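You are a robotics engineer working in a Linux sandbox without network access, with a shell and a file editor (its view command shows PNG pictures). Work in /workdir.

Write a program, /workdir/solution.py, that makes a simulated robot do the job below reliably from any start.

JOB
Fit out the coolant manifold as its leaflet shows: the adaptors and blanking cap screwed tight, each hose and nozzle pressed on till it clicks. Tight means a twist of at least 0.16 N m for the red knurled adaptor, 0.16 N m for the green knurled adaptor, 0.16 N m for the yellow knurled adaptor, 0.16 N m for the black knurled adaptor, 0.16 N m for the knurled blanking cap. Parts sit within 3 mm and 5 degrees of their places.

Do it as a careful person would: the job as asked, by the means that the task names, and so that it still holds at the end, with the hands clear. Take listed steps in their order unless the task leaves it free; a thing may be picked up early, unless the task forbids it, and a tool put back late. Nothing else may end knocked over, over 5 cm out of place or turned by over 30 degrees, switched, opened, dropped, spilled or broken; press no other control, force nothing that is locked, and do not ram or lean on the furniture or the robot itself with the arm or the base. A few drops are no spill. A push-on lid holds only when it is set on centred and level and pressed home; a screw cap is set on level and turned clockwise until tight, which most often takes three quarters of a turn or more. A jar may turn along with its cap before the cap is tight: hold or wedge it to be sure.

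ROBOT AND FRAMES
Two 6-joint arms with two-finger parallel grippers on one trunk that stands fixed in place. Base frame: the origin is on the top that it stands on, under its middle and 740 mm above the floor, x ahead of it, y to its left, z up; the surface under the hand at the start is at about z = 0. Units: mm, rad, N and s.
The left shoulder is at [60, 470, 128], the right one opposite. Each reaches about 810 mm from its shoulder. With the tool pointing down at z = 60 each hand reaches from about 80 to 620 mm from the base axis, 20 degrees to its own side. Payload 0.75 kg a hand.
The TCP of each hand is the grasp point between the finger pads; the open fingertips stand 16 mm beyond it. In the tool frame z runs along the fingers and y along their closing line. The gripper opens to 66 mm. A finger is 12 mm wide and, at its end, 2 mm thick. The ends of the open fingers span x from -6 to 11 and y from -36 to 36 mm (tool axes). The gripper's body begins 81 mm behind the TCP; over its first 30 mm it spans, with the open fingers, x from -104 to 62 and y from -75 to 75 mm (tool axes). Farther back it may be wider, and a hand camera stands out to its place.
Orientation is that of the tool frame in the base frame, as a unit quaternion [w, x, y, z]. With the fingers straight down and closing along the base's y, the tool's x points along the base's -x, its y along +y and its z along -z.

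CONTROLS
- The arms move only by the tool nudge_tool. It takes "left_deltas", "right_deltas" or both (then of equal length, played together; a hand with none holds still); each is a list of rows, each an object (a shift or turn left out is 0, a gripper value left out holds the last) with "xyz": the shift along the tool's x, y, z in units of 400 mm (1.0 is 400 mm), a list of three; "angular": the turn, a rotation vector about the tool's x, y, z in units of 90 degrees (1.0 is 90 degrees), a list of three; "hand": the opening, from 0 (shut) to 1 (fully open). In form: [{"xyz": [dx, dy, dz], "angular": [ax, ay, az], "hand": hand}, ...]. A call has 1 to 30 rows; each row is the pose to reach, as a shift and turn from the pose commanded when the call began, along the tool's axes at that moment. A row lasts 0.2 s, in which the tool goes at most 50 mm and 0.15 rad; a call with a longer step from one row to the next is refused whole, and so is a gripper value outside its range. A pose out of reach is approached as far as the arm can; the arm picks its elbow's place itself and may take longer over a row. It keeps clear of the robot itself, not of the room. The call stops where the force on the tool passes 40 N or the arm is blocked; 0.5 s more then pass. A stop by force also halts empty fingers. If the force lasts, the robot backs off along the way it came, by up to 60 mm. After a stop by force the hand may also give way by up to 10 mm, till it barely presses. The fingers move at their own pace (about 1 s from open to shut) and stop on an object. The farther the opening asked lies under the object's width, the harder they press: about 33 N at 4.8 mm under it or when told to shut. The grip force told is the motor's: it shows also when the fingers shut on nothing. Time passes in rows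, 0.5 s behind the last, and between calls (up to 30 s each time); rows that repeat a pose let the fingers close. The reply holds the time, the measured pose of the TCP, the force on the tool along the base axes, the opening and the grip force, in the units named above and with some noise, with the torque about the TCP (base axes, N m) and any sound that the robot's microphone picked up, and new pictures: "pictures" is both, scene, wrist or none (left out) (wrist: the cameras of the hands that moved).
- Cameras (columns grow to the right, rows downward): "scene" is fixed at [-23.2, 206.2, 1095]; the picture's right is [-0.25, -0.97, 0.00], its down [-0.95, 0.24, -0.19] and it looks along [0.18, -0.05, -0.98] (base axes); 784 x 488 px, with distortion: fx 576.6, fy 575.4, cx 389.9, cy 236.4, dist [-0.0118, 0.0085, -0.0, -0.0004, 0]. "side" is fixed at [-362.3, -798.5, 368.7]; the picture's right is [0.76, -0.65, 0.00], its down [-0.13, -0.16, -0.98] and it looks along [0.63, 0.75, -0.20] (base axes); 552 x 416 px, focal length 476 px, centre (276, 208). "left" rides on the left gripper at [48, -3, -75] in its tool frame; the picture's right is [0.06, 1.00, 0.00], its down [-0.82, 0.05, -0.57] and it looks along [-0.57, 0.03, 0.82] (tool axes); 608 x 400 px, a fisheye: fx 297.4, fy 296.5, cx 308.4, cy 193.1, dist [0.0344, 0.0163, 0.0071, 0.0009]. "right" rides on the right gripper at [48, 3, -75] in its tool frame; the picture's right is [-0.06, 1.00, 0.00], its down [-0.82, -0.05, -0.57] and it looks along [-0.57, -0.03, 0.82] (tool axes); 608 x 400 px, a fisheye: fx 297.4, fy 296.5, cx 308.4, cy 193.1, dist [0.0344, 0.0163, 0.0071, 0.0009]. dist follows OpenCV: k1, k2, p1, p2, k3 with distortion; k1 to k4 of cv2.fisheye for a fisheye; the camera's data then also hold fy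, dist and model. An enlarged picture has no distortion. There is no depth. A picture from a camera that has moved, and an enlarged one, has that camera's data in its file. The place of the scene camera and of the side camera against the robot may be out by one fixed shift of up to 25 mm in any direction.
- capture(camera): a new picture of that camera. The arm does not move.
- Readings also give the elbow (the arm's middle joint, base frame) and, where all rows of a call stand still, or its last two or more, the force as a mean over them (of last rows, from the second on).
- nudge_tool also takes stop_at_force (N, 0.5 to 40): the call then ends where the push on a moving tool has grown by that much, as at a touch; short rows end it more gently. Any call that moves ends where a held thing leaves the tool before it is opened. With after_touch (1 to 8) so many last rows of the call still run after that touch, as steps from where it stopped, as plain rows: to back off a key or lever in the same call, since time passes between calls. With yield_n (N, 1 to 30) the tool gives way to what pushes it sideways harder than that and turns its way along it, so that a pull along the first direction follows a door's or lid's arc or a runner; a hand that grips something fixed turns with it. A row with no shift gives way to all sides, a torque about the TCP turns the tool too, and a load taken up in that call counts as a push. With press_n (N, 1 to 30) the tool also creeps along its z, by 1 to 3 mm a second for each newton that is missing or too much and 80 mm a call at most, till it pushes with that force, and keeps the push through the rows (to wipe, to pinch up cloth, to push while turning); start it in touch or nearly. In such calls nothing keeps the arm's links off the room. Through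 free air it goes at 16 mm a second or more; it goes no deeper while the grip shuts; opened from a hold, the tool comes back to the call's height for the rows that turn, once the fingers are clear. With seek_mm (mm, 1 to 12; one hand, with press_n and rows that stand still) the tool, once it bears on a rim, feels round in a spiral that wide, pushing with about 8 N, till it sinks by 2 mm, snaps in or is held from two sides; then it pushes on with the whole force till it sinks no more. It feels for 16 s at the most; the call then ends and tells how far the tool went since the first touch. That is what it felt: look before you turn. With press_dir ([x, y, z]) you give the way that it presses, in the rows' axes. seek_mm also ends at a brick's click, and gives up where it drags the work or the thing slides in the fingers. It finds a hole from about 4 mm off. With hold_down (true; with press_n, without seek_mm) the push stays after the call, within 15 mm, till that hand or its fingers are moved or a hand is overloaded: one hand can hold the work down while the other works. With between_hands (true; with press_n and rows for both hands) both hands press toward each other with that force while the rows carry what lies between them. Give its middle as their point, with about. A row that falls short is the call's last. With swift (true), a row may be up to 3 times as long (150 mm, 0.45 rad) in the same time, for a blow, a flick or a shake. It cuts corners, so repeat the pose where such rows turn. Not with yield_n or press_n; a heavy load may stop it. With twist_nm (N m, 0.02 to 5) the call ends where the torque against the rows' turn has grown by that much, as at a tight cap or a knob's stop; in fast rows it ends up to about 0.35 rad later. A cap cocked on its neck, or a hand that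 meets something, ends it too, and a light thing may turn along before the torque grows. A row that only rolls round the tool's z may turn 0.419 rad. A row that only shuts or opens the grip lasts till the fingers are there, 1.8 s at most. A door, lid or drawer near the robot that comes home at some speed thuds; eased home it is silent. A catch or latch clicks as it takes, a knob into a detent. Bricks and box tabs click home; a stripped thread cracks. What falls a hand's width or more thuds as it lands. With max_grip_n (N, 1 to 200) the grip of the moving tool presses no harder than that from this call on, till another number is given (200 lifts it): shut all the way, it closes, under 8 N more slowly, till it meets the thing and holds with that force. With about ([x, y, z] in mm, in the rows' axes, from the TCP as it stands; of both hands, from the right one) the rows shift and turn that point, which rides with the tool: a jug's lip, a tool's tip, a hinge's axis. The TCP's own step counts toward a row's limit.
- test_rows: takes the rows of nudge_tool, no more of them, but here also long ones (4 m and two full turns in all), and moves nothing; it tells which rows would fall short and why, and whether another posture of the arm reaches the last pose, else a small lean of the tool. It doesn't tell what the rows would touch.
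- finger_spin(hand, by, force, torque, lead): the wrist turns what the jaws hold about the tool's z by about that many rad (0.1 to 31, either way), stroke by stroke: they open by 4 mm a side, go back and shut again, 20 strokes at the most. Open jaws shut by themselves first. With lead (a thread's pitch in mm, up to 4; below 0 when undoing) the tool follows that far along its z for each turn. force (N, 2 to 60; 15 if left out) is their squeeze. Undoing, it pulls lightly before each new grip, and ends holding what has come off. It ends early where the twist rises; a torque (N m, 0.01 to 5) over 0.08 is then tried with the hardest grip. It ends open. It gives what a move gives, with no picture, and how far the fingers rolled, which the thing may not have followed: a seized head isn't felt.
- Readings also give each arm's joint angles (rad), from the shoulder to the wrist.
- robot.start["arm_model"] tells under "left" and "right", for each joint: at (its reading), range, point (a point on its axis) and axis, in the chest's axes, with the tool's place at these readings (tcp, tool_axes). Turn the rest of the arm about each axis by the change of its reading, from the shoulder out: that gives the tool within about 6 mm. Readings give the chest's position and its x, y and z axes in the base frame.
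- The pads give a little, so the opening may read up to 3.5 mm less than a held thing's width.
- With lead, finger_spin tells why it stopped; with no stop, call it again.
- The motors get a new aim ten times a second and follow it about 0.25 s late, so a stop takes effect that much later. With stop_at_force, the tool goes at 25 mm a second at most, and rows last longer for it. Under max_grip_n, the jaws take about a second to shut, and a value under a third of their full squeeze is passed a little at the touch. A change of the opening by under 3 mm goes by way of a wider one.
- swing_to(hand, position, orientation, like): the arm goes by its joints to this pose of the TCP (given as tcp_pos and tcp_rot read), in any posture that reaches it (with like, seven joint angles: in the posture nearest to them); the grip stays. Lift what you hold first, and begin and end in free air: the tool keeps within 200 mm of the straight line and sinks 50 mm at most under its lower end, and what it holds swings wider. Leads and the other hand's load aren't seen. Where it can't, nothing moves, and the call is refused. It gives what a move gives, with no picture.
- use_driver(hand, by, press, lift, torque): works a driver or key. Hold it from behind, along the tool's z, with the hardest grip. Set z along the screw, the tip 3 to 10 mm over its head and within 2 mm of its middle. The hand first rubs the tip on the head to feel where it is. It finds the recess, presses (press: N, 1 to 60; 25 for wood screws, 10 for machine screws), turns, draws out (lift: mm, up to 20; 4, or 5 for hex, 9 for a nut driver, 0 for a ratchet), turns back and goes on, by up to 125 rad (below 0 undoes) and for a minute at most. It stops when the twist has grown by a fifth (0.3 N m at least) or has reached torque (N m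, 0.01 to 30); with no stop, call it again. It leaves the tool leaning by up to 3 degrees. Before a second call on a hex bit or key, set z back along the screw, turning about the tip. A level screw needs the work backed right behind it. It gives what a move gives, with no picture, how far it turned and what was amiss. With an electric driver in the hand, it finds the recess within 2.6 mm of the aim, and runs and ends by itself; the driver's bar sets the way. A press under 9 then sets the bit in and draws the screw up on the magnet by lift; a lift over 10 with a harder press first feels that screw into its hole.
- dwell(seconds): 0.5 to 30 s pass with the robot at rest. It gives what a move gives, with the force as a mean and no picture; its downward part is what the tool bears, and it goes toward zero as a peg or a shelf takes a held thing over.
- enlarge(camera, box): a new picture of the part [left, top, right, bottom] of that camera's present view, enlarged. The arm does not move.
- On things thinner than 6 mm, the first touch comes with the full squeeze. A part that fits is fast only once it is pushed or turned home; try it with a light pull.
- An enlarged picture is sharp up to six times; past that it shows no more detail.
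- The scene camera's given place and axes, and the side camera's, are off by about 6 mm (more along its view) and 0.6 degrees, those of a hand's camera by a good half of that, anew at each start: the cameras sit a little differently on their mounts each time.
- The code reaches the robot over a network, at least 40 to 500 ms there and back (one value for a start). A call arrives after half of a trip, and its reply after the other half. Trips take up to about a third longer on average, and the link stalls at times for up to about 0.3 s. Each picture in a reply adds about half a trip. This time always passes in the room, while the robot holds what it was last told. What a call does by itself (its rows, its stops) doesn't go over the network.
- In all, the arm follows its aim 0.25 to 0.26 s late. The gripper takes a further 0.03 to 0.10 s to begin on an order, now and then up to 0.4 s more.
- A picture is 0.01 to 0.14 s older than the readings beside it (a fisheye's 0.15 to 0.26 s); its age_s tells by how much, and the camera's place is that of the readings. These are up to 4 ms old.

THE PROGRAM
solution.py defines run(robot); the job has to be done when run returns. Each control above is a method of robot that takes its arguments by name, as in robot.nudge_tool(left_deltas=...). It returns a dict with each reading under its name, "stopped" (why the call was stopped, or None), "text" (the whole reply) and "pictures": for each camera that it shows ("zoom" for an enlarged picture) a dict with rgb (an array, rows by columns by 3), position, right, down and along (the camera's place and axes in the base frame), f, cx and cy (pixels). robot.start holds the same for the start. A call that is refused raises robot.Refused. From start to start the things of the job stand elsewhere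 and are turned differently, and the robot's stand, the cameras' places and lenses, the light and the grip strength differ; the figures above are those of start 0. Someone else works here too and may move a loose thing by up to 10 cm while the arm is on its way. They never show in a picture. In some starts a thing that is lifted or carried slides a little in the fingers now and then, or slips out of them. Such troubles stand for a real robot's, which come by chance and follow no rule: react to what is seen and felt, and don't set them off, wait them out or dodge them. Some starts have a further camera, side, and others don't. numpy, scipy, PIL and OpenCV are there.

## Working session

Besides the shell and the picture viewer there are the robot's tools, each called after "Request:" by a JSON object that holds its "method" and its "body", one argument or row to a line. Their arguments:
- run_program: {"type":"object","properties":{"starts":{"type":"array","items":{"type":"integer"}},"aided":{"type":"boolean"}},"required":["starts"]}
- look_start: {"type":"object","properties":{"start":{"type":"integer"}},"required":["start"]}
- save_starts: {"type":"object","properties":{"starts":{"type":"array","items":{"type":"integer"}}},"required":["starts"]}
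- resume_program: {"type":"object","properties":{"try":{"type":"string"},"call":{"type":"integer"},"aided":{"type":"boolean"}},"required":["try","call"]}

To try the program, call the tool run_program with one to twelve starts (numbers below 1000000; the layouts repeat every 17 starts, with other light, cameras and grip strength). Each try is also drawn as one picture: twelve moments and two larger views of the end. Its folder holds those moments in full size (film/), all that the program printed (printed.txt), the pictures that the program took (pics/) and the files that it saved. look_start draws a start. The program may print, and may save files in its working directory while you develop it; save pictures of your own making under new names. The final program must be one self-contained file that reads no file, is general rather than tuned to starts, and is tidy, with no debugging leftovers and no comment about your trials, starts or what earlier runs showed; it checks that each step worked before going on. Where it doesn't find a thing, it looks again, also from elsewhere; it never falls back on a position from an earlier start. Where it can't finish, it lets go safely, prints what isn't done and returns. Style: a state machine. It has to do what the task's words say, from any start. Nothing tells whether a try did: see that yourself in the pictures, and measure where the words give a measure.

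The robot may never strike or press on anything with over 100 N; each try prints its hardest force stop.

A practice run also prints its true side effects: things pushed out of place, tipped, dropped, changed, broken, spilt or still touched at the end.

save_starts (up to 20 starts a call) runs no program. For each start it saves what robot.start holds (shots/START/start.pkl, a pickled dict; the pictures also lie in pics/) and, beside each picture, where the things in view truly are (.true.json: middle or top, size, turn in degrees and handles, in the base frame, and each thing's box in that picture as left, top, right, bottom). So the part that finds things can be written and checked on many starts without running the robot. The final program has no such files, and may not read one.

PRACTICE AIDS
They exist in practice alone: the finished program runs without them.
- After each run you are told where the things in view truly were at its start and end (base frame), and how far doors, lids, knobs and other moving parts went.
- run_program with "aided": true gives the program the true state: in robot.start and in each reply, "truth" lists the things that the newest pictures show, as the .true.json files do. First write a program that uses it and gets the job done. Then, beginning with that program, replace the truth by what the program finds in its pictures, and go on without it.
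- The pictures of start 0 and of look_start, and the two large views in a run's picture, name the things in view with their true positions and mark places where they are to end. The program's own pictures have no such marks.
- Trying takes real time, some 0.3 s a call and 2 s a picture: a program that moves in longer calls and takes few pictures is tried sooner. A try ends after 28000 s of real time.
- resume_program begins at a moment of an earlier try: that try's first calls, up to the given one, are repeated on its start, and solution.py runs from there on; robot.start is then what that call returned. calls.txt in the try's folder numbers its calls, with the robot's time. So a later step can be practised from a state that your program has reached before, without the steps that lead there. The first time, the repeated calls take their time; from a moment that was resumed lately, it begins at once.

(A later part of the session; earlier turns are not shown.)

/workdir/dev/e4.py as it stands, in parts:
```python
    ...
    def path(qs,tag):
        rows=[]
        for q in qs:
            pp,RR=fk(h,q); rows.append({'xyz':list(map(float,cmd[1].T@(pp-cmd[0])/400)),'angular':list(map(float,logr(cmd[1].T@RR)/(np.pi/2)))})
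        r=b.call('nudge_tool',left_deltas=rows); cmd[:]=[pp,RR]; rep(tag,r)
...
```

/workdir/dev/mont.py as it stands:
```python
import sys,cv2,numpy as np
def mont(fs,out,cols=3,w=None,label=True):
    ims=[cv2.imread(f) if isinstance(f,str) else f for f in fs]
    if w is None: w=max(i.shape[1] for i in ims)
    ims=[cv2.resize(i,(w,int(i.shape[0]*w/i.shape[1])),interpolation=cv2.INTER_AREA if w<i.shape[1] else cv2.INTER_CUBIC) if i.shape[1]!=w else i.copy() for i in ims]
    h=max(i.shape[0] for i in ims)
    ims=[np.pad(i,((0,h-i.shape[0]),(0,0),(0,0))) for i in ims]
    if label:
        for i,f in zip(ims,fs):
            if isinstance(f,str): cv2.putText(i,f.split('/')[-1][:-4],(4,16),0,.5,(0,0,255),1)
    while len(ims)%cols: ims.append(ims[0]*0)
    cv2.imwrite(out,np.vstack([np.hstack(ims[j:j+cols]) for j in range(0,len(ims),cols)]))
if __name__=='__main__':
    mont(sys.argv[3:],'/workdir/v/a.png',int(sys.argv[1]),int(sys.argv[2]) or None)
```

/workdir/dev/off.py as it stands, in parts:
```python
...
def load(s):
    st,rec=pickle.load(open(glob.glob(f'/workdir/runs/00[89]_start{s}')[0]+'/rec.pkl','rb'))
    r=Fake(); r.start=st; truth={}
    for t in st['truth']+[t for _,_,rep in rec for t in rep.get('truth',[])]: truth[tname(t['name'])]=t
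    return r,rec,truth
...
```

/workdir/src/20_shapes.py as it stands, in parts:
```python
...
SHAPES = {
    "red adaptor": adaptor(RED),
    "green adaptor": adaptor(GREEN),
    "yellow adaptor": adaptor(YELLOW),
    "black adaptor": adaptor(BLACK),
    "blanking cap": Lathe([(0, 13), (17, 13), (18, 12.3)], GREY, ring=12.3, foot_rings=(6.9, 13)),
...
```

```bash
cd /workdir; cat src/60_plan.py; cat src/30_model.py | sed -n 120,346p
```

```text
# ---------------------------------------------------------------- planning

SPINS = [Pose(np.zeros(3), turn(Z * k * 15 * DEG)) for k in range(24)]
DETOUR_COST = 3.0
CAMERA_LEAN = -29 * DEG
NO_LOAD = np.zeros((0, 3))
LYING_SLANTS = {"cone nozzle": 109, "needle nozzle": 104, "stub nozzle": 111, "flare nozzle": 82}


class Hold:
    """A way for a part to sit between the fingers: gripped at a height, its axis leaning against the tool's."""

    def __init__(self, part, height, lean, cost):
        self.local = Pose(CONTACT, turn(Y * (np.pi + lean))) @ Pose(-Z * height)
        self.width, self.cost = 2 * part.shape.radius_at(height), cost
        self.firm = self.width > 20


def holds(part):
    """Collars are gripped for choice, else an adaptor's ball; a tall part had better not point at the camera."""
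    slant, blinding = angle(part.pose.axis, Z), 2 * ramp(part.shape.height, 55, 95)
    if part.level == 1:
        heights = [(10, 0), (7 + HOSE_LINK, 0.25), (7 + 2 * HOSE_LINK, 0.5)][:int(part.shape.height / 26)]
    else:
        heights = [(10, 0), (12.5, 0.25), (15, 0.8)] + [(27, 1)] * ("adaptor" in part.name)
        heights += [(6.5, 0.3)] * int(slant > 130 * DEG)
    return [Hold(part, height, lean, cost + blinding * ramp(abs(lean - CAMERA_LEAN), 25 * DEG, 5 * DEG))
            for height, cost in heights
            for lean in np.arange(-165, 181, 15) * DEG if abs(abs(lean) - slant) < 65 * DEG]


def loose_opening(part):
    return 2 * part.shape.radius + 12


class Move:
    """A tool pose that is reached from straight above, with the part's pose in the tool and on the bench."""

    def __init__(self, arm, local, target, opening, cost=0.0):
        self.arm, self.local, self.target, self.opening = arm, local, target, opening
        self.tool, self.rise, self.hold, self.onto_carrier = target @ local.inverse(), 48.0, None, False
        self.slant = np.arccos(np.clip(-self.tool.axis[2], -1, 1))
        self.cost = cost + 1.5 * (self.slant / (45 * DEG)) ** 1.5

    @property
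    def start(self):
        return self.tool.shifted(Z * self.rise)


class Planner:
    """Chooses grips, places and routes that keep clear of everything on the bench as it now stands."""
    HORIZON = 25.0

    def __init__(self, bench, to_come=()):
        self.bench, self.solids = bench, [(thing, thing.pose) for thing in bench.solids() + list(to_come)]
        skins = [pose.apply(thing.shape.skin) for thing, pose in self.solids]
        self.low, self.high = (np.array([extreme(skin, 0) for skin in skins]) for extreme in (np.min, np.max))

    def gaps(self, centres, radii, ignore=()):
        """Each sphere's distance from the nearest solid, up to the horizon."""
        gaps, pad = np.full(len(centres), self.HORIZON), (radii + self.HORIZON)[:, None]
        low, high = centres - pad, centres + pad
        for k in np.flatnonzero((self.low < high.max(0)).all(1) & (self.high > low.min(0)).all(1)):
            thing, pose = self.solids[k]
            near = ((low < self.high[k]) & (high > self.low[k])).all(1)
            if thing not in ignore and near.any():
                gaps[near] = np.minimum(gaps[near], thing.shape.distance(pose.local(centres[near])) - radii[near])
        return gaps

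    def tightness(self, move, ignore):
        """What little room and a stretched arm add to a move's cost; None if it can't be made."""
        arm, tool = move.arm, move.tool
        centres, radii = hand_spheres(move.opening)
        centres, radii = tool.apply(centres), radii + 4 * (radii > 0)
        headroom = (centres[:, 2] - radii).min()
        if move.slant > 80 * DEG or headroom < 1:
            return None
        readings = [arm.solve(pose, 0.12) for pose in (tool, move.start)]
        if any(reading is None for reading in readings) or abs(readings[0] - readings[1]).max() > 1:
            return None
        clearance = self.gaps(centres, radii, ignore).min()
        if clearance > 1:
            lifts = np.arange(9, move.rise, 9)
            links, link_radii = arm.joints.link_spheres(readings[0] + arm.joints.offsets)
            clearance = min(clearance, self.gaps(np.vstack([centres + Z * z for z in lifts] + [links]),
                                                 np.r_[np.tile(radii, len(lifts)), link_radii], ignore).min())
        if clearance <= 1:
            return None
        return (max(7 / clearance - 0.5, 0) + max(0.6 / headroom - 0.15, 0)
                + 0.5 * ramp(readings[1][2], 0.9, 0.5) + 0.03 * abs(readings[0][5]))

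    def ranked(self, moves, ignore=(), limit=np.inf):
        """The moves that can be made, the cheapest first; each is checked only when its turn could come."""
        queue = sorted((move.cost, k, False, move) for k, move in enumerate(moves))
        while queue and queue[0][0] < limit:
            _, k, checked, move = heapq.heappop(queue)
            if checked:
                yield move
            elif (tightness := self.tightness(move, ignore)) is not None:
                move.cost += tightness
                heapq.heappush(queue, (move.cost, k, True, move))

    def best(self, moves, part, limit=np.inf):
        """The cheapest of these moves with the part in the hand."""
        return next(self.ranked(moves, [part], limit), None)

    def picks(self, part, limit=np.inf):
        """The ways to take a part, the best first, each arm and hold once."""
        pose, top, moves, seen = axis_frame(part.pose.p, part.pose.axis), self.bench.top(part), [], set()
        for arm, hold, spin in itertools.product(self.bench.arms, holds(part), SPINS):
            widths = [2 * part.shape.radius] + [hold.width] * (not hold.firm)
            for width, room in itertools.product(widths, (20, 10)):
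                move = Move(arm, hold.local, pose @ spin, width + room, hold.cost)
                move.rise, move.hold = max(50, top + 34 - move.tool.p[2]), hold
                moves.append(move)
        for move in self.ranked(moves, limit=limit):
            if (move.arm, move.hold) not in seen:
                seen.add((move.arm, move.hold))
                yield move

    def regrip(self, part):
        """The best grip on a part that sits on its carrier, with the shut fingers clear of the rest of the stack."""
        centres, radii = hand_spheres(2 * part.shape.r[0] - 3)
        return next((move for move in self.picks(part)
                     if self.gaps(move.tool.apply(centres), radii, [part]).min() > 2), None)

    def fit(self, arm, part, local, limit=np.inf):
        """Onto the carrier; a hand that leans far can't be steered finely."""
        seat, steep = self.bench.seat_pose(part), 10 * ramp(angle(local.axis, -Z), 50 * DEG, 60 * DEG)
        move = self.best((Move(arm, local, seat @ spin, loose_opening(part), steep) for spin in SPINS), part, limit)
        if move:
            move.onto_carrier = True
        return move

    def fitter(self, part):
        """The arm nearest to a part's port."""
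        port = self.bench.ports[part.column].pose.p
        return min(self.bench.arms, key=lambda arm: np.linalg.norm(arm.joints.shoulder - port))

    @functools.lru_cache(8)
    def free_spots(self, arm, part):
        """Open places on the bench for a part, the best for this arm and the part's fitter first."""
        spots = grid(np.arange(140, 500, 15), np.arange(-300, 330, 15), [8])
        room = self.gaps(spots, np.full(len(spots), 45.0), [part]) + 45
        from_manifold = MANIFOLD.distance(self.bench.manifold.pose.local(spots))
        cost = 60 / np.maximum(room, 1) + 9 * (room < 28) + 9 * (from_manifold < 60)
        cost += np.linalg.norm(spots - part.pose.p, axis=1) / 600
        for user, weight in ((arm, 1), (self.fitter(part), 3)):
            stretch = np.linalg.norm((spots - user.joints.shoulder)[:, :2], axis=1)
            cost += weight * (ramp(stretch, 540, 620) + ramp(stretch, 270, 200))
        chosen = []
        while len(chosen) < 6 and cost.min() < 9:
            chosen.append((spots[cost.argmin()] * (X + Y), 0.5 * cost.min()))
            cost[np.linalg.norm(spots - spots[cost.argmin()], axis=1) < 40] = 9
        return chosen

    @functools.lru_cache(8)
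    def resting_places(self, arm, part):
        """Poses on the bench with their costs: upright, so nearly upright that the part rights itself, or toppled."""
        shape, places = part.shape, []
        slants = [(0, 0)] + [(12, 0.5), (24, 1.5)] * (part.level != 1) + [(LYING_SLANTS.get(part.name, 90), None)]
        slants += [(180, None)] * int(angle(part.pose.axis, Z) > 150 * DEG and shape.r[-1] > 6)
        for (spot, spot_cost), spin, (slant, cost) in itertools.product(self.free_spots(arm, part), SPINS[::2], slants):
            axes = spin.R @ turn(Y * slant * DEG)
            pose = Pose(spot - axes[:, 2] * (X + Y) * shape.height / 2 + Z * shape.depth(axes[:, 2]), axes)
            cost = self.toppled_cost(part, pose) if cost is None else cost
            if cost < np.inf:
                places += [(each, cost + spot_cost) for each in [pose, pose @ SPINS[12]][:1 + (slant > 0)]]
        return places

    def toppled_cost(self, part, pose):
        """What it would cost to take a part that lies so in a hold that can stand it up, or at least lay it down."""
        if self.gaps(pose.apply(part.shape.skin), np.zeros(len(part.shape.skin)), [part]).min() < 12:
            return np.inf
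        leans = {135: 20} if pose.axis[2] < -0.9 else {60: 3, 75: 4.25} if part.level == 2 else {45: 1.75}
        next_holds = [Hold(part, 10, sign * lean * DEG, cost) for lean, cost in leans.items() for sign in (-1, 1)]
        move = self.best((Move(self.fitter(part), hold.local, pose @ spin, loose_opening(part), hold.cost)
                          for hold in next_holds for spin in SPINS[::12]), part)
        return DETOUR_COST + part.tries + move.cost if move else np.inf

    def set_down(self, arm, part, local, limit=np.inf):
        return self.best((Move(arm, local, pose, loose_opening(part), cost)
                          for pose, cost in self.resting_places(arm, part)), part, limit)

    def plan(self, part, aside=False):
        """The best grip for taking a part to its place or, by a detour or to put it aside, to the bench."""
        best, best_cost = (None, None), np.inf
        for onward, detour in ((self.fit, 0), (self.set_down, DETOUR_COST))[aside:]:
            for pick in self.picks(part, best_cost - detour):
                limit = best_cost - detour - pick.cost
                if limit <= 0:
                    break
                move = (pick.hold.firm or detour) and onward(pick.arm, part, pick.local, limit)
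                if move and self.route(pick.arm, pick.arm.reach(pick.start), pick.arm.reach(move.start),
                                       pick.opening, pick.local.apply(part.shape.skin)):
                    best, best_cost = (pick, move), pick.cost + move.cost + detour
        return best

    def gets_hemmed_in(self, part):
        """Whether a part beside the manifold will be much harder to take by the time that its turn comes."""
        bench = self.bench
        if MANIFOLD.distance(bench.manifold.pose.local(part.middle)) > 50:
            return False
        to_come = [bench.as_fitted(other) for other in bench.parts.values()
                   if other.status != "fitted" and other.level <= part.level and other is not part]
        now = next(self.picks(part, 6), None)
        return bool(now) and not any(Planner(bench, to_come).picks(part, max(now.cost + 0.3, 1.3)))

    def in_the_way(self, part):
        """The loose parts that the hand would strike as it screws this part on."""
        centres, radii = hand_spheres(loose_opening(part))
        tool = self.bench.seat_pose(part) @ tool_down(Z * 15, 0)
        sweep = np.vstack([(tool @ spin).apply(centres) for spin in SPINS])
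        return [other for other in self.bench.parts_that_are("loose") if other is not part and
                (other.shape.distance(other.pose.local(sweep)) - np.tile(radii, len(SPINS))).min() < 6]

    def clearance(self, arm, reading, opening, load=NO_LOAD):
        """How near the arm, with the points of a load in its tool frame, is to anything; and where the tool is."""
        tool = arm.joints.forward(reading + arm.joints.offsets)
        hand, hand_radii = hand_spheres(round(opening))
        links, link_radii = arm.joints.link_spheres(reading + arm.joints.offsets)
        centres = np.vstack([tool.apply(hand), links, tool.apply(load)])
        radii = np.r_[hand_radii, link_radii, np.zeros(len(load))]
        return min(self.gaps(centres, radii).min(), (centres[:, 2] - radii).min()), tool.p

    def route(self, arm, start, goal, opening, load):
        """Postures that lead to the goal, as low as they can pass over things; None if there are none."""
        ends = [self.clearance(arm, reading, opening, load) for reading in (start, goal)]

        def clear(a, b):
            for reading in arm.joints.between(a, b, 14, 0.1):
                clearance, p = self.clearance(arm, reading, opening, load)
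                if clearance < min([margin] + [c - 3 + widening * np.linalg.norm(p - end) for c, end in ends]):
                    return False
            return True

        rises = (0, 30, 65, 110, 170, 240)
        for margin, widening in ((22, 0.2), (15, 0.06), (10, 0.02)):
            ups = [q for q in (arm.raised(start, rise) for rise in rises) if clear(start, q)]
            downs = [q for q in (arm.raised(goal, rise) for rise in rises) if clear(q, goal)]
            for i, j in sorted(itertools.product(range(len(ups)), range(len(downs))), key=sum):
                if clear(ups[i], downs[j]):
                    corners = [q for q in (ups[i], downs[j]) if q is not start and q is not goal] + [goal]
                    pace = (500, 9) if margin > 20 else (20, 0.1)
                    return [q for a, b in zip([start] + corners, corners) for q in arm.joints.between(a, b, *pace)]
        return None
            grey = np.median(some[plain], axis=0)
    return cv2.cvtColor(np.clip(image * (0.5 / grey), 0, 1), cv2.COLOR_RGB2LAB)


def camera_pose(shot):
    u, _, v = np.linalg.svd(np.stack([shot["right"], shot["down"], shot["along"]], 1))
    return Pose(shot["position"], u @ v)


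class Lens:
    """The projection of a pinhole, distorted or fisheye camera."""

    def __init__(self, shot):
        self.focal, self.centre = vec(shot["f"], shot.get("fy", shot["f"])), vec(shot["cx"], shot["cy"])
        k = shot.get("dist", np.zeros(5))
        if shot.get("model") == "fisheye":
            self.angles = t = np.linspace(0, 1.6, 800)
            self.radii = t * np.polyval([k[3], k[2], k[1], k[0], 1], t * t)
        else:
            self.angles = np.linspace(0, 1.1, 4000)
            t = np.tan(self.angles)
            self.radii = t * np.polyval([k[4], k[1], k[0], 1], t * t)

    def project(self, points):
        off = np.maximum(np.hypot(points[..., 0], points[..., 1]), 1e-9)
        radius = np.interp(np.arctan2(off, points[..., 2]), self.angles, self.radii, right=99)
        return self.centre + self.focal * points[..., :2] * (radius / off)[..., None]

    def rays(self, pixels):
        flat = (pixels - self.centre) / self.focal
        slant = np.interp(np.linalg.norm(flat, axis=-1), self.radii, self.angles)[..., None]
        return np.concatenate([unit(flat) * np.sin(slant), np.cos(slant)], -1)


def sample(image, pixels):
    flat = np.ascontiguousarray(pixels, np.float32).reshape(len(pixels), -1, 2)
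    values = cv2.remap(image, flat, None, cv2.INTER_LINEAR, borderMode=cv2.BORDER_REPLICATE)
    return values.reshape(pixels.shape[:-1] + image.shape[2:])


def top_view(shots):
    """Scene pictures redrawn as one picture from the same place, looking straight down."""
    eye, scale = vec(*shots[0]["position"]), 1.4
    view = {"position": eye, "right": -Y, "down": -X, "along": -Z, "f": scale * eye[2],
            "cx": scale * (490 - eye[1]), "cy": scale * (680 - eye[0])}
    rows, columns = np.mgrid[:int(700 * scale), :int(1040 * scale)].astype(np.float32)
    bench = np.stack([680 - rows / scale, 490 - columns / scale, 0 * rows], -1)
    total, weights = 0, 0
    for shot in shots:
        lens, pose = Lens(shot), camera_pose(shot)
        pixels = np.vstack([lens.project(pose.local(strip)).astype(np.float32) for strip in np.array_split(bench, 20)])
        margin = np.minimum(pixels, np.float32(shot["rgb"].shape[1::-1]) - 1 - pixels).min(-1)
        weight = (ramp(margin, 0, 20) * float(shot["f"]) ** 4)[..., None]
        total, weights = total + weight * sample(shot["rgb"], pixels), weights + weight
    return dict(view, rgb=total / np.maximum(weights, 1e-6), blank=weights[..., 0] == 0)


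class Picture:
    """A picture with the camera's estimated pose and what stood in its way."""

    def __init__(self, shot, camera, arm=None):
        self.lab, self.lens, self.camera, self.arm = balanced_lab(shot["rgb"]), Lens(shot), camera, arm
        shown = np.pad(~shot.get("blank", np.zeros(self.lab.shape[:2], bool))[1:-1, 1:-1], 1)
        self.shown = cv2.erode(shown.astype(np.uint8), np.ones((9, 9)))
        self.pose, self.robot_spheres = camera.pose, []
        if arm:
            self.reading, self.opening = arm.joints.reading, arm.opening
        self.spheres, self.blocks = [], []

    def project(self, points):
        return self.lens.project(self.pose.local(points))

    def put_in_view(self, things):
        self.spheres = self.robot_spheres + [
            (thing, thing.pose.apply(thing.shape.spheres[0]), thing.shape.spheres[1])
            for thing in things if isinstance(thing.shape, Lathe)]
        self.blocks = [(thing, thing.pose) for thing in things if isinstance(thing.shape, Block)]

    def sees(self, points, owner=None):
        """Which points are in the picture with nothing but their owner before them."""
        column, row = np.clip(self.project(points), 0, np.array(self.shown.shape[::-1]) - 1).astype(int).T
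        free = self.shown[row, column] > 0
        if not free.any() or (owner and owner.shape is OpenFingers):
            return free
        eye = self.pose.p
        reach = np.linalg.norm(points - eye, axis=1)
        rays = (points - eye) / reach[:, None]
        others = [s for s in self.spheres if s[0] is not owner]
        if others:
            centres, radii = np.vstack([s[1] for s in others]) - eye, np.concatenate([s[2] for s in others])
            along = rays @ centres.T
            hit = ((centres ** 2).sum(1) - along ** 2 < (radii + 1) ** 2) & (along > 0)
            free &= ~(hit & (along < reach[:, None] + 0.3 * radii)).any(1)
        for thing, pose in self.blocks:
            if thing is not owner:
                free &= ~thing.shape.hides(pose.local(eye), pose.local(points))
        if self.arm:
            mount, steps = self.camera.local, np.arange(20, 115, 4.0)
            path = mount.p + (rays @ self.pose.R @ mount.R.T)[:, None] * steps[:, None]
            free &= ~(inside_fingers(path, self.opening) & (steps < reach[:, None])).any(1)
        return free


class Sighting:
    """The outline of one shape as one picture should show it."""

    def __init__(self, picture, shape, pose, owner=None):
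        self.picture, self.shape, self.middle = picture, shape, pose.apply(shape.middle)
        edges = transform_edges(shape.edges(pose.local(picture.pose.p)), pose)
        self.whole = len(edges)
        edges = edges[picture.sees(edges[:, :3], owner)] if len(edges) else edges
        self.points, self.normals, self.probes = edges[:, :3], edges[:, 3:6], edges[:, 6:]
        self.pixels = picture.project(self.points)
        step = 10 * (picture.project(self.points + 0.1 * self.normals) - self.pixels)
        self.across = unit(step)
        self.scale = np.median(np.linalg.norm(step, axis=1)) if len(edges) else 0.0
        self.grain = max(1.0, self.scale / 2)
        if len(edges):  # colours are fainter in the shade
            light = np.median(sample(picture.lab, self.pixels[:, None])[..., 0])
            self.probes[:, 1:3] *= np.clip(62 / (light + 16), 1, 1.8)

    def __bool__(self):
        return bool(len(self.points) >= 6 and self.scale > 0.45)

    def contrast(self, pixels, half_width, some=slice(None)):
        """The colour step across the outline, were its points at these pixels; about 1 at a true edge."""
        across, probes = half_width * self.across[some, None], self.probes[some, None]
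        step = sample(self.picture.lab, pixels - across) - sample(self.picture.lab, pixels + across)
        value = (step * probes[..., :3]).sum(-1)
        return np.where(probes[..., 3] > 0, abs(value), value)

    def scores(self, shifts, half_width):
        """How well the outline fits when shifted by each of these pixel offsets."""
        some = slice(None, None, len(self.points) // 40 + 1)
        contrast = self.contrast(self.pixels[some, None] + shifts, max(half_width, 1.5 * self.grain), some)
        return np.clip(contrast, -0.3, 1).mean(0)

    def find_edges(self, reach):
        """For each point, the pixel offset to the best edge near it, and how far to trust that."""
        reach = reach * self.grain
        offsets = np.linspace(-2.5, 2.5, 41) * reach
        value = self.contrast(self.pixels[:, None] + self.across[:, None] * offsets[:, None], self.grain)
        peak = np.pad((value[:, 1:-1] >= value[:, 2:]) & (value[:, 1:-1] > value[:, :-2]), ((0, 0), (1, 1)))
        value = np.minimum(value, 1.5) * peak
        best = (value * np.exp(-0.2 * (offsets / reach) ** 2)).argmax(1)
        strength = ramp(value[np.arange(len(best)), best], 0.15, 0.5)
        return offsets[best], strength / (1 + (offsets[best] / reach) ** 4)

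    def equations(self, offsets, trust, noise):
        """Normal equations for the shape's twist against the camera, with blur and model error taken out."""
        noise, lever = noise * self.grain, np.cross(self.points - self.middle, self.normals)
        rows = np.hstack([self.normals, lever, self.normals, lever, np.ones((len(lever), 1))])
        weight = trust * min(1, self.shape.spacing * self.scale / 3) * (self.scale / noise) ** 2
        h, b = rows.T * weight @ rows, rows.T * weight @ (offsets / self.scale)
        slack = 0.1 + 0.25 * noise / self.scale
        h[6:, 6:] += np.diag(np.r_[[slack] * 3, [slack / self.shape.size] * 3, 2 * slack] ** -2)
        share = np.linalg.solve(h[6:, 6:], h[6:, :6]).T
        about = twist_map(self.middle)
        return about.T @ (h[:6, :6] - share @ h[6:, :6]) @ about, about.T @ (b[:6] - share @ b[6:])

    def support(self):
        """The share of the visible outline that the picture confirms."""
        return self.find_edges(1.2)[1].mean()


def absorb(estimate, picture, things, searches):
    """Correct the estimate so that the things' outlines fit the picture, after so many coarse searches for them."""
    prior, prior_cov = estimate.x.copy(), estimate.cov.copy()

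    def sightings():
        picture.pose, own = picture.camera.pose, picture.camera.jacobian()
        picture.put_in_view(things)
        found = [(thing, Sighting(picture, thing.shape, thing.pose, thing)) for thing in things if thing.shape.colour]
        return [(thing, seen, thing.jacobian() - own) for thing, seen in found if seen]

    def solve(measured):
        h, b = np.zeros_like(prior_cov), np.zeros_like(prior)
        for motion, (h_twist, b_twist) in measured:
            h += motion.T @ h_twist @ motion
            b += motion.T @ b_twist
        gain = np.linalg.inv(np.eye(len(b)) + prior_cov @ h)
        estimate.x += gain @ (prior_cov @ b - (estimate.x - prior))
        estimate.cov = gain @ prior_cov
        estimate.cov = (estimate.cov + estimate.cov.T) / 2

    for _ in range(searches):
        small = [entry for entry in sightings() if entry[1].shape.size < 60]
        doubts = [pixel_doubt(seen, motion @ estimate.cov @ motion.T) for _, seen, motion in small]
        if max(doubts, default=0) < 2:
            break
        solve([(motion, seen.equations(seen.across @ shift, np.ones(len(seen.points)), 5.0))
               for (_, seen, motion), shift in zip(small, search(picture, small, doubts)) if shift is not None])
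    for reach in (3, 2, 1.5, 1, 1):
        solve([(motion, seen.equations(*seen.find_edges(reach), 0.6 * reach)) for _, seen, motion in sightings()])
    picture.pose = picture.camera.pose
    picture.put_in_view(things)


def pixel_doubt(seen, cov):
    sight = unit(seen.middle - seen.picture.pose.p)
    sideways = (np.eye(3) - np.outer(sight, sight)) @ twist_map(seen.middle)[:3]
    return seen.scale * np.sqrt(max(np.linalg.eigvalsh(sideways @ cov @ sideways.T)[-1], 0))


def search(picture, entries, doubts):
    """Where each outline is in the picture, as a pixel shift; things on the bench shift together."""
    on_bench = [not (picture.arm and thing.parent is picture.arm.tool) for thing, _, _ in entries]
    bench_doubts = [doubt for doubt, flag in zip(doubts, on_bench) if flag]
    common = np.zeros(2)
    if bench_doubts and min(bench_doubts) > 5:
        steps = np.arange(-27, 28) * 3.0
        shifts, votes = grid(steps, steps), 0
        for (_, seen, _), flag in zip(entries, on_bench):
            if flag:
                scores = seen.scores(shifts, 2.5).reshape(len(steps), -1).astype(np.float32)
                best_near = cv2.GaussianBlur(cv2.dilate(scores, np.ones((7, 7))), (0, 0), 1.5)
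                votes = votes + np.sqrt(len(seen.points)) * best_near.ravel() ** 2
        common = shifts[np.argmax(votes * np.exp(-0.02 * (shifts ** 2).sum(1) / np.median(bench_doubts) ** 2))]
        doubts = [min(doubt, 6) if flag else doubt for doubt, flag in zip(doubts, on_bench)]
    found = []
    for (_, seen, _), doubt, flag in zip(entries, doubts, on_bench):
        steps = np.linspace(-1, 1, 25) * min(3 * doubt + 3, 42)
        shifts = grid(steps, steps)
        scores = seen.scores(shifts + flag * common, steps[1] - steps[0])
        best = np.argmax(scores * np.exp(-0.3 * (shifts ** 2).sum(1) / steps[0] ** 2))
        found.append(shifts[best] + flag * common if scores[best] > 0.5 else None)
    return found
```

```bash
cd /workdir; grep -n "needle\|TROUBLE" runs/040_start81/log.txt | cut -c1-220 | head -60; python3 - <<'P'
import json,glob,pickle,sys
sys.path.insert(0,'dev')
from off import *
for s in range(17,34):
    r,rec,truth=load(s)
    print(s%17,[(n,t['tilt']) for n,t in truth.items() if t.get('tilt',0)>3 and n in SHAPES])
P
```

```text
2:[40 80]  found [('needle nozzle', 'loose', 0.69, 37), ('black adaptor', 'loose', 0.8, 30)]
3:[40 80]   where needle nozzle loose [ 511.1 -221.7   24.5] t37 true [537.0, -219.0, 8.0] 103
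296:[754 1088]  plan needle nozzle right at [ 524.7 -226.1    4.3] tilt 38 lean -30 h 10 open 41.5 cost 0.5 1.1 fit
297:[754 1088] APPROACH needle nozzle
302:[761 1103] GRASP needle nozzle
307:[774 1116] CARRY needle nozzle
309:[776 1120] SEAT needle nozzle
316:[786 1130] SNAP needle nozzle
317:[789 1134] VERIFY needle nozzle
319:[790 1134] TROUBLE it isn't on its carrier
320:[790 1134] PRINT verify, needle nozzle: it isn't on its carrier
321:[790 1134] RECOVER needle nozzle
323:[832 1216]  found [('needle nozzle', 'lost', 0.69, 1)]
324:[832 1216]   where needle nozzle lost [339.5  71.3 141.1] t1 true [335.0, 63.0, 127.0] 129
327:[871 1309]  found [('needle nozzle', 'lost', 0.69, 1)]
328:[871 1309]   where needle nozzle lost [339.5  71.3 141.1] t1 true [335.0, 63.0, 127.0] 129
331:[910 1413]  found [('needle nozzle', 'lost', 0.69, 1)]
332:[910 1413]   where needle nozzle lost [339.5  71.3 141.1] t1 true [335.0, 63.0, 127.0] 129
335:[949 1516]  found [('needle nozzle', 'lost', 0.69, 1)]
336:[949 1516]   where needle nozzle lost [339.5  71.3 141.1] t1 true [335.0, 63.0, 127.0] 129
414:[1065 1687] PRINT Not done: the needle nozzle is lost, not fitted.
0 []
1 [('long hose', 90)]
2 []
3 []
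4 []
5 [('stub nozzle', 113)]
6 [('flare nozzle', 24)]
7 []
8 [('blanking cap', 17)]
9 [('medium hose', 91), ('stub nozzle', 113)]
10 [('cone nozzle', 109), ('yellow adaptor', 90)]
11 []
12 [('red adaptor', 90), ('short hose', 93)]
13 [('needle nozzle', 103), ('black adaptor', 31)]
14 []
15 []
16 []
```

```bash
cd /workdir; sed -n 1,4p runs/040_start81/log.txt | cut -c1-400; sed -n 294,324p runs/040_start81/log.txt | cut -c1-260; grep -n "snap\|pop" runs/040_start81/calls.txt | tail; sed -n 785,790p runs/040_start81/calls.txt | cut -c1-300
```

```text
[0 0] SURVEY 
[40 80]  found [('needle nozzle', 'loose', 0.69, 37), ('black adaptor', 'loose', 0.8, 30)]
[40 80]   where needle nozzle loose [ 511.1 -221.7   24.5] t37 true [537.0, -219.0, 8.0] 103
[40 80] CHOOSE  real 377
[754 1088]   look v0.24 s0.51 err[-0.2 -0.  -0.5] tilt 0.1/0 z87 
[754 1088] CHOOSE  real 1546
[754 1088]  plan needle nozzle right at [ 524.7 -226.1    4.3] tilt 38 lean -30 h 10 open 41.5 cost 0.5 1.1 fit
[754 1088] APPROACH needle nozzle
[758 1101]   settle1.5 n1 [4.  0.9 0.9] -> [ 0.3 -0.8 -4.2] ax0.5
[759 1101]   look v1.00 s0.65 err[-27.5   1.6  16.2] tilt 37.4/103 z8 
[760 1103]   settle1.5 n1 [ 0.2 -0.4 36.3] -> [0.1 0.4 3.9] ax0.4
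[761 1103]   look v1.00 s0.50 err[-27.3   1.7  16.2] tilt 37.5/103 z8 
[761 1103] GRASP needle nozzle
[768 1109]   lower n7 [ 0.8  0.1 -1.4] ax0.7 [22.3 16.8 12.7  6.2  4.1  2.3  1.  -1.4]
[771 1112]   settle0.7 n3 [ 0.8  0.1 -1.4] -> [-0.5 -0.5 -1.8] ax0.4
[774 1116]   look v0.76 s0.75 inhand [-3.   0.2 18. ] d[0.6 0.2 1.3] ax[28.5  0.2] err[-26.    5.5  15. ] tilt 37.1/104 z58 
[774 1116]  opening 20.6
[774 1116] CARRY needle nozzle
[776 1120]   look v0.76 s0.82 inhand [-3.   0.2 17.9] d[ 0.   0.  -0.1] ax[28.1  0.1] err[ 0.9 10.1 27.8] tilt 0.3/141 z166 [('red adaptor', 0.56, 0.41)]
[776 1120] SEAT needle nozzle
[777 1122]   settle3 n1 [-3.8 -0.3  4.1] -> [-0.7  0.8  3.9] ax0.8
[778 1123]   settle2 n1 [-0.5  1.1 28.9] -> [ 0.1  0.9 -2.8] ax0.5
[779 1123]   look v0.78 s0.82 inhand [-2.9  0.3 17.8] d[ 0.1  0.  -0.1] ax[27.9  0.1] err[ 1.   9.1 29.2] tilt 1.9/142 z133 [('red adaptor', 0.56, 0.41)]
[783 1127]    reply  heard: pop
[784 1128]    reply  heard: snap
[786 1130]   lower n7 [ 1.4  1.3 15.2] ax1.9 [24.3 21.7 21.4 16.5 16.1 15.7 14.9 15. ]
[786 1130] SNAP needle nozzle
[789 1134] VERIFY needle nozzle
[790 1134]   look v1.00 s0.33 err[ 2.1 11.6 14.4] tilt 1.1/129 z127 [('red adaptor', 0.56, 0.38)]
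[790 1134] TROUBLE it isn't on its carrier
[790 1134] PRINT verify, needle nozzle: it isn't on its carrier
[790 1134] RECOVER needle nozzle
[792 1138] SURVEY 
[832 1216]  found [('needle nozzle', 'lost', 0.69, 1)]
[832 1216]   where needle nozzle lost [339.5  71.3 141.1] t1 true [335.0, 63.0, 127.0] 129
785 1129.0 s nudge_tool
786 1129.8 s nudge_tool
787 1130.7 s nudge_tool
788 1131.9 s nudge_tool
789 1134.3 s nudge_tool
790 1134.4 s capture
```

```bash
cd /workdir; cat dev/spy.py; cat dev/wrapper.py; cat dev/ed.py; cat src/40_arm.py | sed -n 130,307p
```

```text
# development wrapper: logs states, calls and (aided) truth against the estimate
import sys,time,pickle,traceback,os,gzip,resource; sys.path.insert(0,'/workdir/dev')
import sol
from sol import *
np.set_printoptions(precision=1,suppress=True,linewidth=200)
def tname(n): return n.replace('knurled ','')
_assign=Bench.assign
def _assign2(b,options):
    ch=_assign(b,options)
    for m in ch: m.part.match=m
    return ch
if not hasattr(Bench,'hooked'): Bench.assign=_assign2; Bench.hooked=True
def known():
    d={k:v for k,v in vars(sol).items() if isinstance(v,(Colour,Lathe,Block))}; d.update({'S:'+k:v for k,v in SHAPES.items()}); return d
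def dump(obj,path):
    ids={id(v):k for k,v in known().items()}
    class P(pickle.Pickler):
        def persistent_id(s,o): return 'robot' if isinstance(o,Spy) else ids.get(id(o))
    with gzip.open(path,'wb',1) as f: P(f).dump(obj)
def load(path,robot=None):
    d=dict(known(),robot=robot)
    class U(pickle.Unpickler):
        def persistent_load(s,k): return d[k]
    return U(gzip.open(path,'rb')).load()
class Spy:
    def __init__(s,r): s.r=r; s.start=r.start; s.Refused=r.Refused; s.n=0; s.truth={}; s.fresh={}; s.t=0; s.log=open('log.txt','w'); s.moves=[]; s.shot=None
    def say(s,*a): print(f'[{s.n} {s.t:.0f}]',*a,file=s.log,flush=True)
    def __getattr__(s,name):
        def f(**kw):
            s.n+=1; r=getattr(s.r,name)(**kw); s.t=r.get('time',s.t)
            if 'truth' in r: s.fresh={tname(t['name']):t for t in r['truth']}; s.truth.update(s.fresh)
            if name!='nudge_tool' and 'heard' in r['text']: s.say('   reply',name,[l for l in r['text'].split('\n') if 'heard' in l])
            if name=='nudge_tool':
                h='left' if 'left_deltas' in kw else 'right'
                s.moves.append((s.n,h,kw,{k:v for k,v in r.items() if k.startswith(h) or k in('time','stopped')}))
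                extra=[l for l in r['text'].split('\n') if l.strip() and not l.startswith(('left_','right_','chest','time','left joints','right joints','stop'))]
                if extra or r['stopped']: s.say('   reply',(r['stopped'] or '')[:75],' | '.join(extra)[:200])
            return r
        return f
def start_number(): return int(os.getcwd().split('start')[-1])
def run(robot,only=None,stop=None,resume=None,keep=True,made=None,drop=0,seed=0,made_shift=0):
    sol.print=lambda *a: say('PRINT',*a) or (str(a[0]).startswith('Not done') and (only or stop) or print(str(a[0])[:110]))
    spy=Spy(robot); t0=time.time(); say=spy.say; box={}
    def wrap_state(n):
        f=getattr(Job,n)
        def g(job):
            b=job.bench
            if n=='choose': dump((job,spy.truth),f'state{spy.n:04d}.gz')
            say(n.upper(),job.part.name if job.part and n!='choose' else '',*(['real %.0f'%(time.time()-t0)] if n=='choose' else []))
            try: r=f(job)
            except (Trouble,spy.Refused) as e: say('TROUBLE',e); raise
            if n=='survey':
                say(' found',[(p.name,p.status,round(float(p.match.support),2) if hasattr(p,'match') else 0,round(angle(p.pose.axis,Z)/DEG)) for p in b.parts.values() if p.status in('lost','loose') and (p.status=='lost' or p.match.support<.65 or angle(p.pose.axis,Z)>.1)])
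                for p in b.parts_that_are('lost','loose','seated'):
                    t=spy.truth.get(p.name)
                    if t and (p.status=='lost' or p.tries or np.linalg.norm(p.middle-t['centre'])>14): say('  where',p.name,p.status,p.middle,'t%.0f'%(angle(p.pose.axis,Z)/DEG),'true',t['centre'],t['tilt'])
                for p in b.parts.values():
                    if only and p.name not in only: p.tries=99
            if n in('choose','repress') and r is State.APPROACH:
                k,u=job.pick,job.put
                say(' plan',job.part.name,k.arm.name,'at',job.part.pose.p,'tilt %.0f'%(angle(job.part.pose.axis,Z)/DEG),'lean %.0f'%(np.arctan2(-k.local.axis[0],-k.local.axis[2])/DEG),'h %.0f'%np.linalg.norm(k.local.p-CONTACT),'open',k.opening,'cost %.1f %.1f'%(k.cost,u.cost),'fit' if u.onto_carrier or u is k else ('bench',u.target.p,round(angle(u.target.axis,Z)/DEG)))
            if n=='grasp': say(' opening',job.arm.opening)
            if n=='screw': say(' turned %.1f'%job.part.turned)
            if stop and stop(job,n): return State.DONE
            return r
        setattr(Job,n,g)
    for st in State:
        if st is not State.DONE: wrap_state(st.name.lower())
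    absorb0=Bench.absorb
    def absorb2(b,pic,**kw):
        job=box['job']; p=job.part
        if not p: return absorb0(b,pic,**kw)
        before=p.local if p.status=='held' else None; was=p.middle
        if keep: dump((job,spy.truth,pic.lab.astype(np.float16),{k:v for k,v in vars(pic).items() if k!='lab'}),f'look{spy.n:04d}.gz')
        absorb0(b,pic)
        v,sh=support(pic,p); msg=f'  look v{v:.2f} s{sh:.2f}'
        if before: msg+=f' inhand {p.local.p} d{p.local.p-before.p} ax{p.local.axis[:2]/DEG}'
        t=spy.fresh.get(p.name)
        if t:
            ref=[(q.middle-spy.truth[q.name]['centre'],np.linalg.norm(q.middle-p.middle)) for q in b.parts_that_are('loose','fitted') if q is not p and q.name in spy.truth]
            w=np.array([1/(30+d)**2*(np.linalg.norm(e)<14) for e,d in ref]); off=w@np.array([e for e,_ in ref])/w.sum()
            msg+=f" err{p.middle-off-t['centre']} tilt {angle(p.pose.axis,Z)/DEG:.1f}/{t['tilt']} z{t['centre'][2]:.0f}"+(f" yaw{t['yaw']:.0f}" if p.level==0 and p.status in('seated','fitted') else '')
        low=[(q.name,round(float(a),2),round(float(c),2)) for q in b.parts_that_are('loose','fitted') for a,c in [support(pic,q)] if a>.5 and c<.45 and q is not p]
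        say(msg,low or '')
        from off import draw
        cv2.imwrite(f'k{spy.n:04d}.jpg',draw(pic,b.things(),1))
    Bench.absorb=absorb2
    lower,settle=Arm.lower,Arm.settle
    def lower2(a,tool,point=CONTACT,**kw):
        n=spy.n; k=len(spy.moves); z=a.tool.pose.p[2]; off=z-a.joints.forward(a.joints.reading).p[2]; g=lower(a,tool,point,**kw)
        say(f'  lower n{spy.n-n}',a.tool.pose.apply(point)-tool.apply(point),'ax%.1f'%(angle(a.tool.pose.axis,tool.axis)/DEG),np.array([z]+[m[3][a.name+'_tcp_pos'][2]+off for m in spy.moves[k:]])-tool.p[2])
        return g
    def settle2(a,tool,tolerance,point=CONTACT):
        n=spy.n; e=a.tool.pose.apply(point)-tool.apply(point); settle(a,tool,tolerance,point)
        if spy.n>n: say(f'  settle{tolerance} n{spy.n-n}',e,'->',a.tool.pose.apply(point)-tool.apply(point),'ax%.1f'%(angle(a.tool.pose.axis,tool.axis)/DEG))
    Arm.lower,Arm.settle=lower2,settle2
    twist,tighten,tw=Arm.twist,Job.tighten,[]
    def twist2(a,by): tw.append(twist(a,by)); return tw[-1]
    def tighten2(job):
        del tw[:]; p=job.arm.tool.pose.p; r=tighten(job); say('  tighten from %.1f'%job.part.turned,' '.join('%.2f'%t for t in tw),'=%.2f'%r,'moved',job.arm.tool.pose.p-p); return r
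    Arm.twist,Job.tighten=twist2,tighten2
    if drop:
        rng=np.random.default_rng([start_number(),seed]); dropped=set(); travel,carry=Arm.travel,Job.carry; armed=[]
        def travel2(a,postures):
            if not armed or a is not armed[0]: return travel(a,postures)
            armed.pop(); rows=[a.joints.reading]
            for q in postures: rows+=a.joints.between(rows[-1],q,32,.1)+[q]
            k=int(rng.integers(1,len(rows))); k0=max(k-3,0); nudge=Arm.nudge
            if k0: a.follow(rows[1:k0+1])
            Arm.nudge=lambda s,r,**o: nudge(s,[dict(x,hand=.6) for x in r],**o)
            try: a.follow(rows[k0+1:k+2])
            finally: Arm.nudge=nudge
            say('TESTDROP row',k,'of',len(rows),'at',a.tool.pose.p); a.grip(0); raise Trouble('test drop')
        def carry2(job):
            if job.part.name not in dropped and rng.random()<drop: armed.append(job.arm)
            dropped.add(job.part.name); return carry(job)
        Arm.travel,Job.carry=travel2,carry2
    if made is not None:
        spy.start=dict(spy.dwell(seconds=.5),pictures={c:spy.capture(camera=c)['pictures'][c] for c in('left','right')}); add=Bench.add_manifold
        def add2(b,pose):
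            add(b,pose@Pose(Y*54*made_shift))
            for n in made: b.fit_on(b.parts[n]); box['job'].link.clicks+=b.parts[n].level>0
        Bench.add_manifold=add2
    if resume:
        job,spy.truth=load(resume,spy); first=[1]; sv=Job.survey
        def once(job):
            if first: first.pop(); return State.CHOOSE
            return sv(job)
        Job.survey=once
    else: job=Job(spy)
    box['job']=job
    try: job.run()
    except Exception: say(traceback.format_exc()); print(traceback.format_exc()[-900:])
    finally: pickle.dump(spy.moves,open('moves.pkl','wb'))
    print('calls',spy.n,'t',spy.t,'real %.0f'%(time.time()-t0),'fitted',len(job.bench.parts_that_are('fitted')),'clicks',job.link.clicks,'pops',job.link.pops,'MB',resource.getrusage(0).ru_maxrss//1024)
import sys; sys.path.insert(0,'/workdir/dev'); import spy, sol
def run(robot):
    spy.run(robot, stop=lambda job,n: job.troubles>=6)
def sub(path, old, new):
    path='/workdir/'+path; s=open(path).read(); assert s.count(old)==1,(path,old,s.count(old)); open(path,'w').write(s.replace(old,new))
def cut(path, start, end, new):
    path='/workdir/'+path; s=open(path).read(); assert s.count(start)==1,(start,s.count(start)); i=s.index(start); k=s.index(end,i) if end else len(s); open(path,'w').write(s[:i]+new+s[k:])
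G,S,M,A,B,P,J=('src/'+n+'.py' for n in ('10_geometry','20_shapes','30_model','40_arm','50_bench','60_plan','70_job'))

    def __init__(self, link, estimate, name):
        self.link, self.estimate, self.name = link, estimate, name
        self.side = 1 if name == "left" else -1
        self.joints = Joints(estimate, vec(60, 470 * self.side, 128.2))
        self.read(link.start)
        self.tool = Frame(estimate, Pose(np.zeros(3)), self.FLEX, self.joints)
        mount = self.joints.pose.inverse() @ camera_pose(link.start["pictures"][name])
        self.mount = Pose(vec(48, -3 * self.side, -75), mount.R)
        self.camera = Frame(estimate, self.mount, spread(4, 0.35), self.tool)
        self.fingers = Thing(estimate, OpenFingers, Pose(np.zeros(3)), spread(0.3, 0.1), self.tool)
        self.last_seen = self.aim = self.joints.reading
        self.trail = np.zeros(6)

    def read(self, reply):
        """The joint angles, refined so that they give the finer position reading."""
        reading = np.delete(reply[self.name + "_joint angles"], 2) * vec(-self.side, 1, 1, -self.side, 1, -self.side)
        axes, points, pose = self.joints.chain(reading)
        motion = np.cross(axes, pose.p - points).T
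        self.joints.reading = reading + np.linalg.pinv(motion) @ (reply[self.name + "_tcp_pos"] - pose.p)
        self.opening = reply[self.name + "_opening"]

    def picture(self, shot):
        self.joints.reading = self.joints.inverse(camera_pose(shot) @ self.mount.inverse())
        return Picture(shot, self.camera, self)

    def recall(self, picture):
        """Take up the posture of a picture; the farther from the last, the less is known of the flex."""
        self.joints.reading = picture.reading
        change = np.linalg.norm(picture.reading - self.last_seen)
        self.estimate.fade(self.tool.block, 0.95 * np.exp(-change / 0.4), self.FLEX)
        self.last_seen = picture.reading

    def spheres(self):
        centres, radii = self.joints.link_spheres(self.joints.reading + self.joints.offsets)
        hand, hand_radii = hand_spheres(self.opening)
        return self, np.vstack([centres, self.tool.pose.apply(hand)]), np.r_[radii, hand_radii + 12]

    def solve(self, tool, margin=0.0):
        """The readings at which the tool truly has this pose, or None if the arm can't take it."""
        reading = self.joints.inverse(tool @ self.tool.local.inverse()) - self.joints.offsets
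        return reading if (reading > JOINT_LOW + margin).all() and (reading < JOINT_HIGH - margin).all() else None

    def reach(self, tool):
        reading = self.solve(tool)
        if reading is None:
            raise Trouble("a pose is out of reach")
        return reading

    def raised(self, reading, rise):
        """A posture with the hand higher, and drawn in if the arm is too short for that."""
        pose = self.joints.forward(reading).shifted(Z * rise)
        wrist = pose.p - pose.axis * HAND_LENGTH - self.joints.shoulder
        room = np.sqrt(max(595 ** 2 - wrist[2] ** 2, 1)) / np.linalg.norm(wrist[:2])
        pose = pose.shifted(wrist * (X + Y) * min(room - 1, 0))
        higher = reading + wrap(self.joints.inverse(pose) - reading)
        return np.clip(higher, JOINT_LOW, JOINT_HIGH) if rise else reading

    def fine_step(self, reading, point, shift):
        """The change of angles that shifts a point of the tool with the waist and the elbow left at rest."""
        axes, points, pose = self.joints.chain(reading + self.joints.offsets)
        motion = np.cross(axes, pose.apply(point) - points).T * FINE_JOINTS
        change = np.linalg.solve(motion.T @ motion + 25 ** 2 * np.eye(6), motion.T @ shift)
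        change[5] = -(change @ axes) @ axes[5]
        return change

    def above(self, tool, height):
        """The pose over this one from which fine steps lead down to it."""
        reading = self.reach(tool)
        reading = reading + self.fine_step(reading, CONTACT, Z * height)
        return self.joints.forward(reading + self.joints.offsets) @ self.tool.local

    def nudge(self, rows, **options):
        reply = self.link.call("nudge_tool", **{self.name + "_deltas": rows}, **options)
        self.read(reply)
        if reply["stopped"] or "press_n" in options:
            self.aim, self.trail = self.joints.reading, np.clip(-SAG, -PLAY, PLAY)
        if reply["stopped"] and not options:
            raise Trouble(reply["stopped"])
        return reply

    def send(self, aims):
        for first in range(0, len(aims), 24):
            base, some = self.joints.forward(self.aim).inverse(), aims[first:first + 24]
            self.aim = some[-1]
            self.nudge([{"xyz": (step.p / 400).tolist(), "angular": (rotvec(step.R) / (np.pi / 2)).tolist()}
                        for step in (base @ self.joints.forward(aim) for aim in some)])

    def follow(self, readings):
        """Move through these readings, taking up a joint's play wherever it turns round."""
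        last, aims = self.joints.reading, []
        self.aim = last + SAG + self.trail
        for reading in readings:
            self.trail = self.trail + (np.sign(reading - last) * PLAY - self.trail) * ramp(abs(reading - last), 0, 0.005)
            aims.append(reading + SAG + self.trail)
            last = reading
        self.send(aims)
        self.trail = np.clip(aims[-1] - SAG - self.joints.reading, -PLAY, PLAY)

    def ease(self, change):
        """Change the joints' aims by a little; returns how far the joints went."""
        before = self.joints.reading
        self.send([self.aim + change])
        self.trail = np.clip(self.trail + change - (self.joints.reading - before), -PLAY, PLAY)
        return self.joints.reading - before

    def travel(self, postures):
        readings = [self.joints.reading]
        for posture in postures:
            readings += self.joints.between(readings[-1], posture, 32, 0.1) + [posture]
        self.follow(readings[1:])

    def settle(self, tool, tolerance, point=CONTACT):
        """Bring a point of the tool over its place: roughly with the whole arm, then finely with the wrist."""
        for attempt in range(7):
            now = self.tool.pose
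            error = tool.apply(point) - now.apply(point)
            sideways = np.linalg.norm(error[:2])
            if attempt < 3 and (sideways > 4 or abs(error[2]) > 5 or angle(now.axis, tool.axis) > 2 * DEG):
                self.glide(tool)
            elif sideways > tolerance:
                self.ease(np.clip(self.fine_step(self.joints.reading, point, error * (X + Y)), -0.04, 0.04))

    def glide(self, tool):
        """Go to a pose near by, slowly and in a straight line."""
        start = self.tool.pose
        twist = np.r_[tool.p - start.p, rotvec(tool.R @ start.R.T)]
        count = int(max(np.linalg.norm(twist[:3]) / 7, np.linalg.norm(twist[3:]) / 0.04)) + 1
        readings = [self.solve(start.moved(twist * k / count)) for k in range(1, count)]
        readings = [self.joints.reading] + [q for q in readings if q is not None] + [self.reach(tool)]
        self.follow([q for a, b in zip(readings, readings[1:]) for q in self.joints.between(a, b, 20, 0.08)])

    def lift(self, rise):
        """Go straight up, as far as the arm can."""
        start, reading = self.tool.pose, self.joints.reading
        readings = [self.solve(start.shifted(Z * z)) for z in np.r_[2, 5, 10:rise:10, rise]]
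        readings = list(itertools.takewhile(lambda q: q is not None and abs(q - reading).max() < 1.5, readings))
        if readings:
            self.follow(readings + readings[-1:])

    def lower(self, tool, point=CONTACT, unsteered=0.0):
        """Creep down to a pose until the hand is there or is held up; returns the height that is left."""
        goal, lag, under_way = tool.apply(point), 0.0, False
        error = goal - self.tool.pose.apply(point)
        while error[2] < -1 and lag < STALL + 3 * PLAY[SHOULDER] * (not under_way):
            shift = 0.7 * error * (X + Y) * (-error[2] > unsteered) + Z * np.clip(error[2] / 4, -5, -2.2)
            change = np.clip(self.fine_step(self.joints.reading, point, shift), -0.04, 0.04)
            lag += change[SHOULDER]
            change[SHOULDER] += 0.7 * (PLAY - self.trail)[SHOULDER] * (not under_way)
            went = self.ease(change)[SHOULDER]
            last, error = error, goal - self.tool.pose.apply(point)
            lever = np.linalg.norm((goal - self.joints.shoulder)[:2])
            if under_way:
                lag = max(lag - (error[2] - last[2]) / lever, 0)
            elif went > 0.003:
                lag, under_way = 0.0, True
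        if error[2] < -1:
            self.relax()
        return -error[2]

    def relax(self):
        """Take off a downward push, by less than would turn it into a pull."""
        self.ease(-STALL * np.eye(6)[SHOULDER])

    def grip(self, opening):
        self.nudge([{"hand": opening / FULL_OPENING}] * 2)

    def roll(self, by, **options):
        """Turn the hand about its own axis, clockwise as seen from behind."""
        steps = np.linspace(0, by, int(abs(by) / 0.35) + 2)[1:]
        self.aim = self.aim + vec(0, 0, 0, 0, 0, by)
        return self.nudge([{"angular": [0, 0, step / (np.pi / 2)]} for step in steps], **options)

    def twist(self, by):
        """Turn the hand on by a little and hold it there; returns the torque against it."""
        self.aim = self.aim + vec(0, 0, 0, 0, 0, by)
        reply = self.nudge([{"angular": [0, 0, by / (np.pi / 2)]}] * 4)
        return -self.joints.forward(self.joints.reading).axis @ reply[self.name + "_ft_torque"]
```

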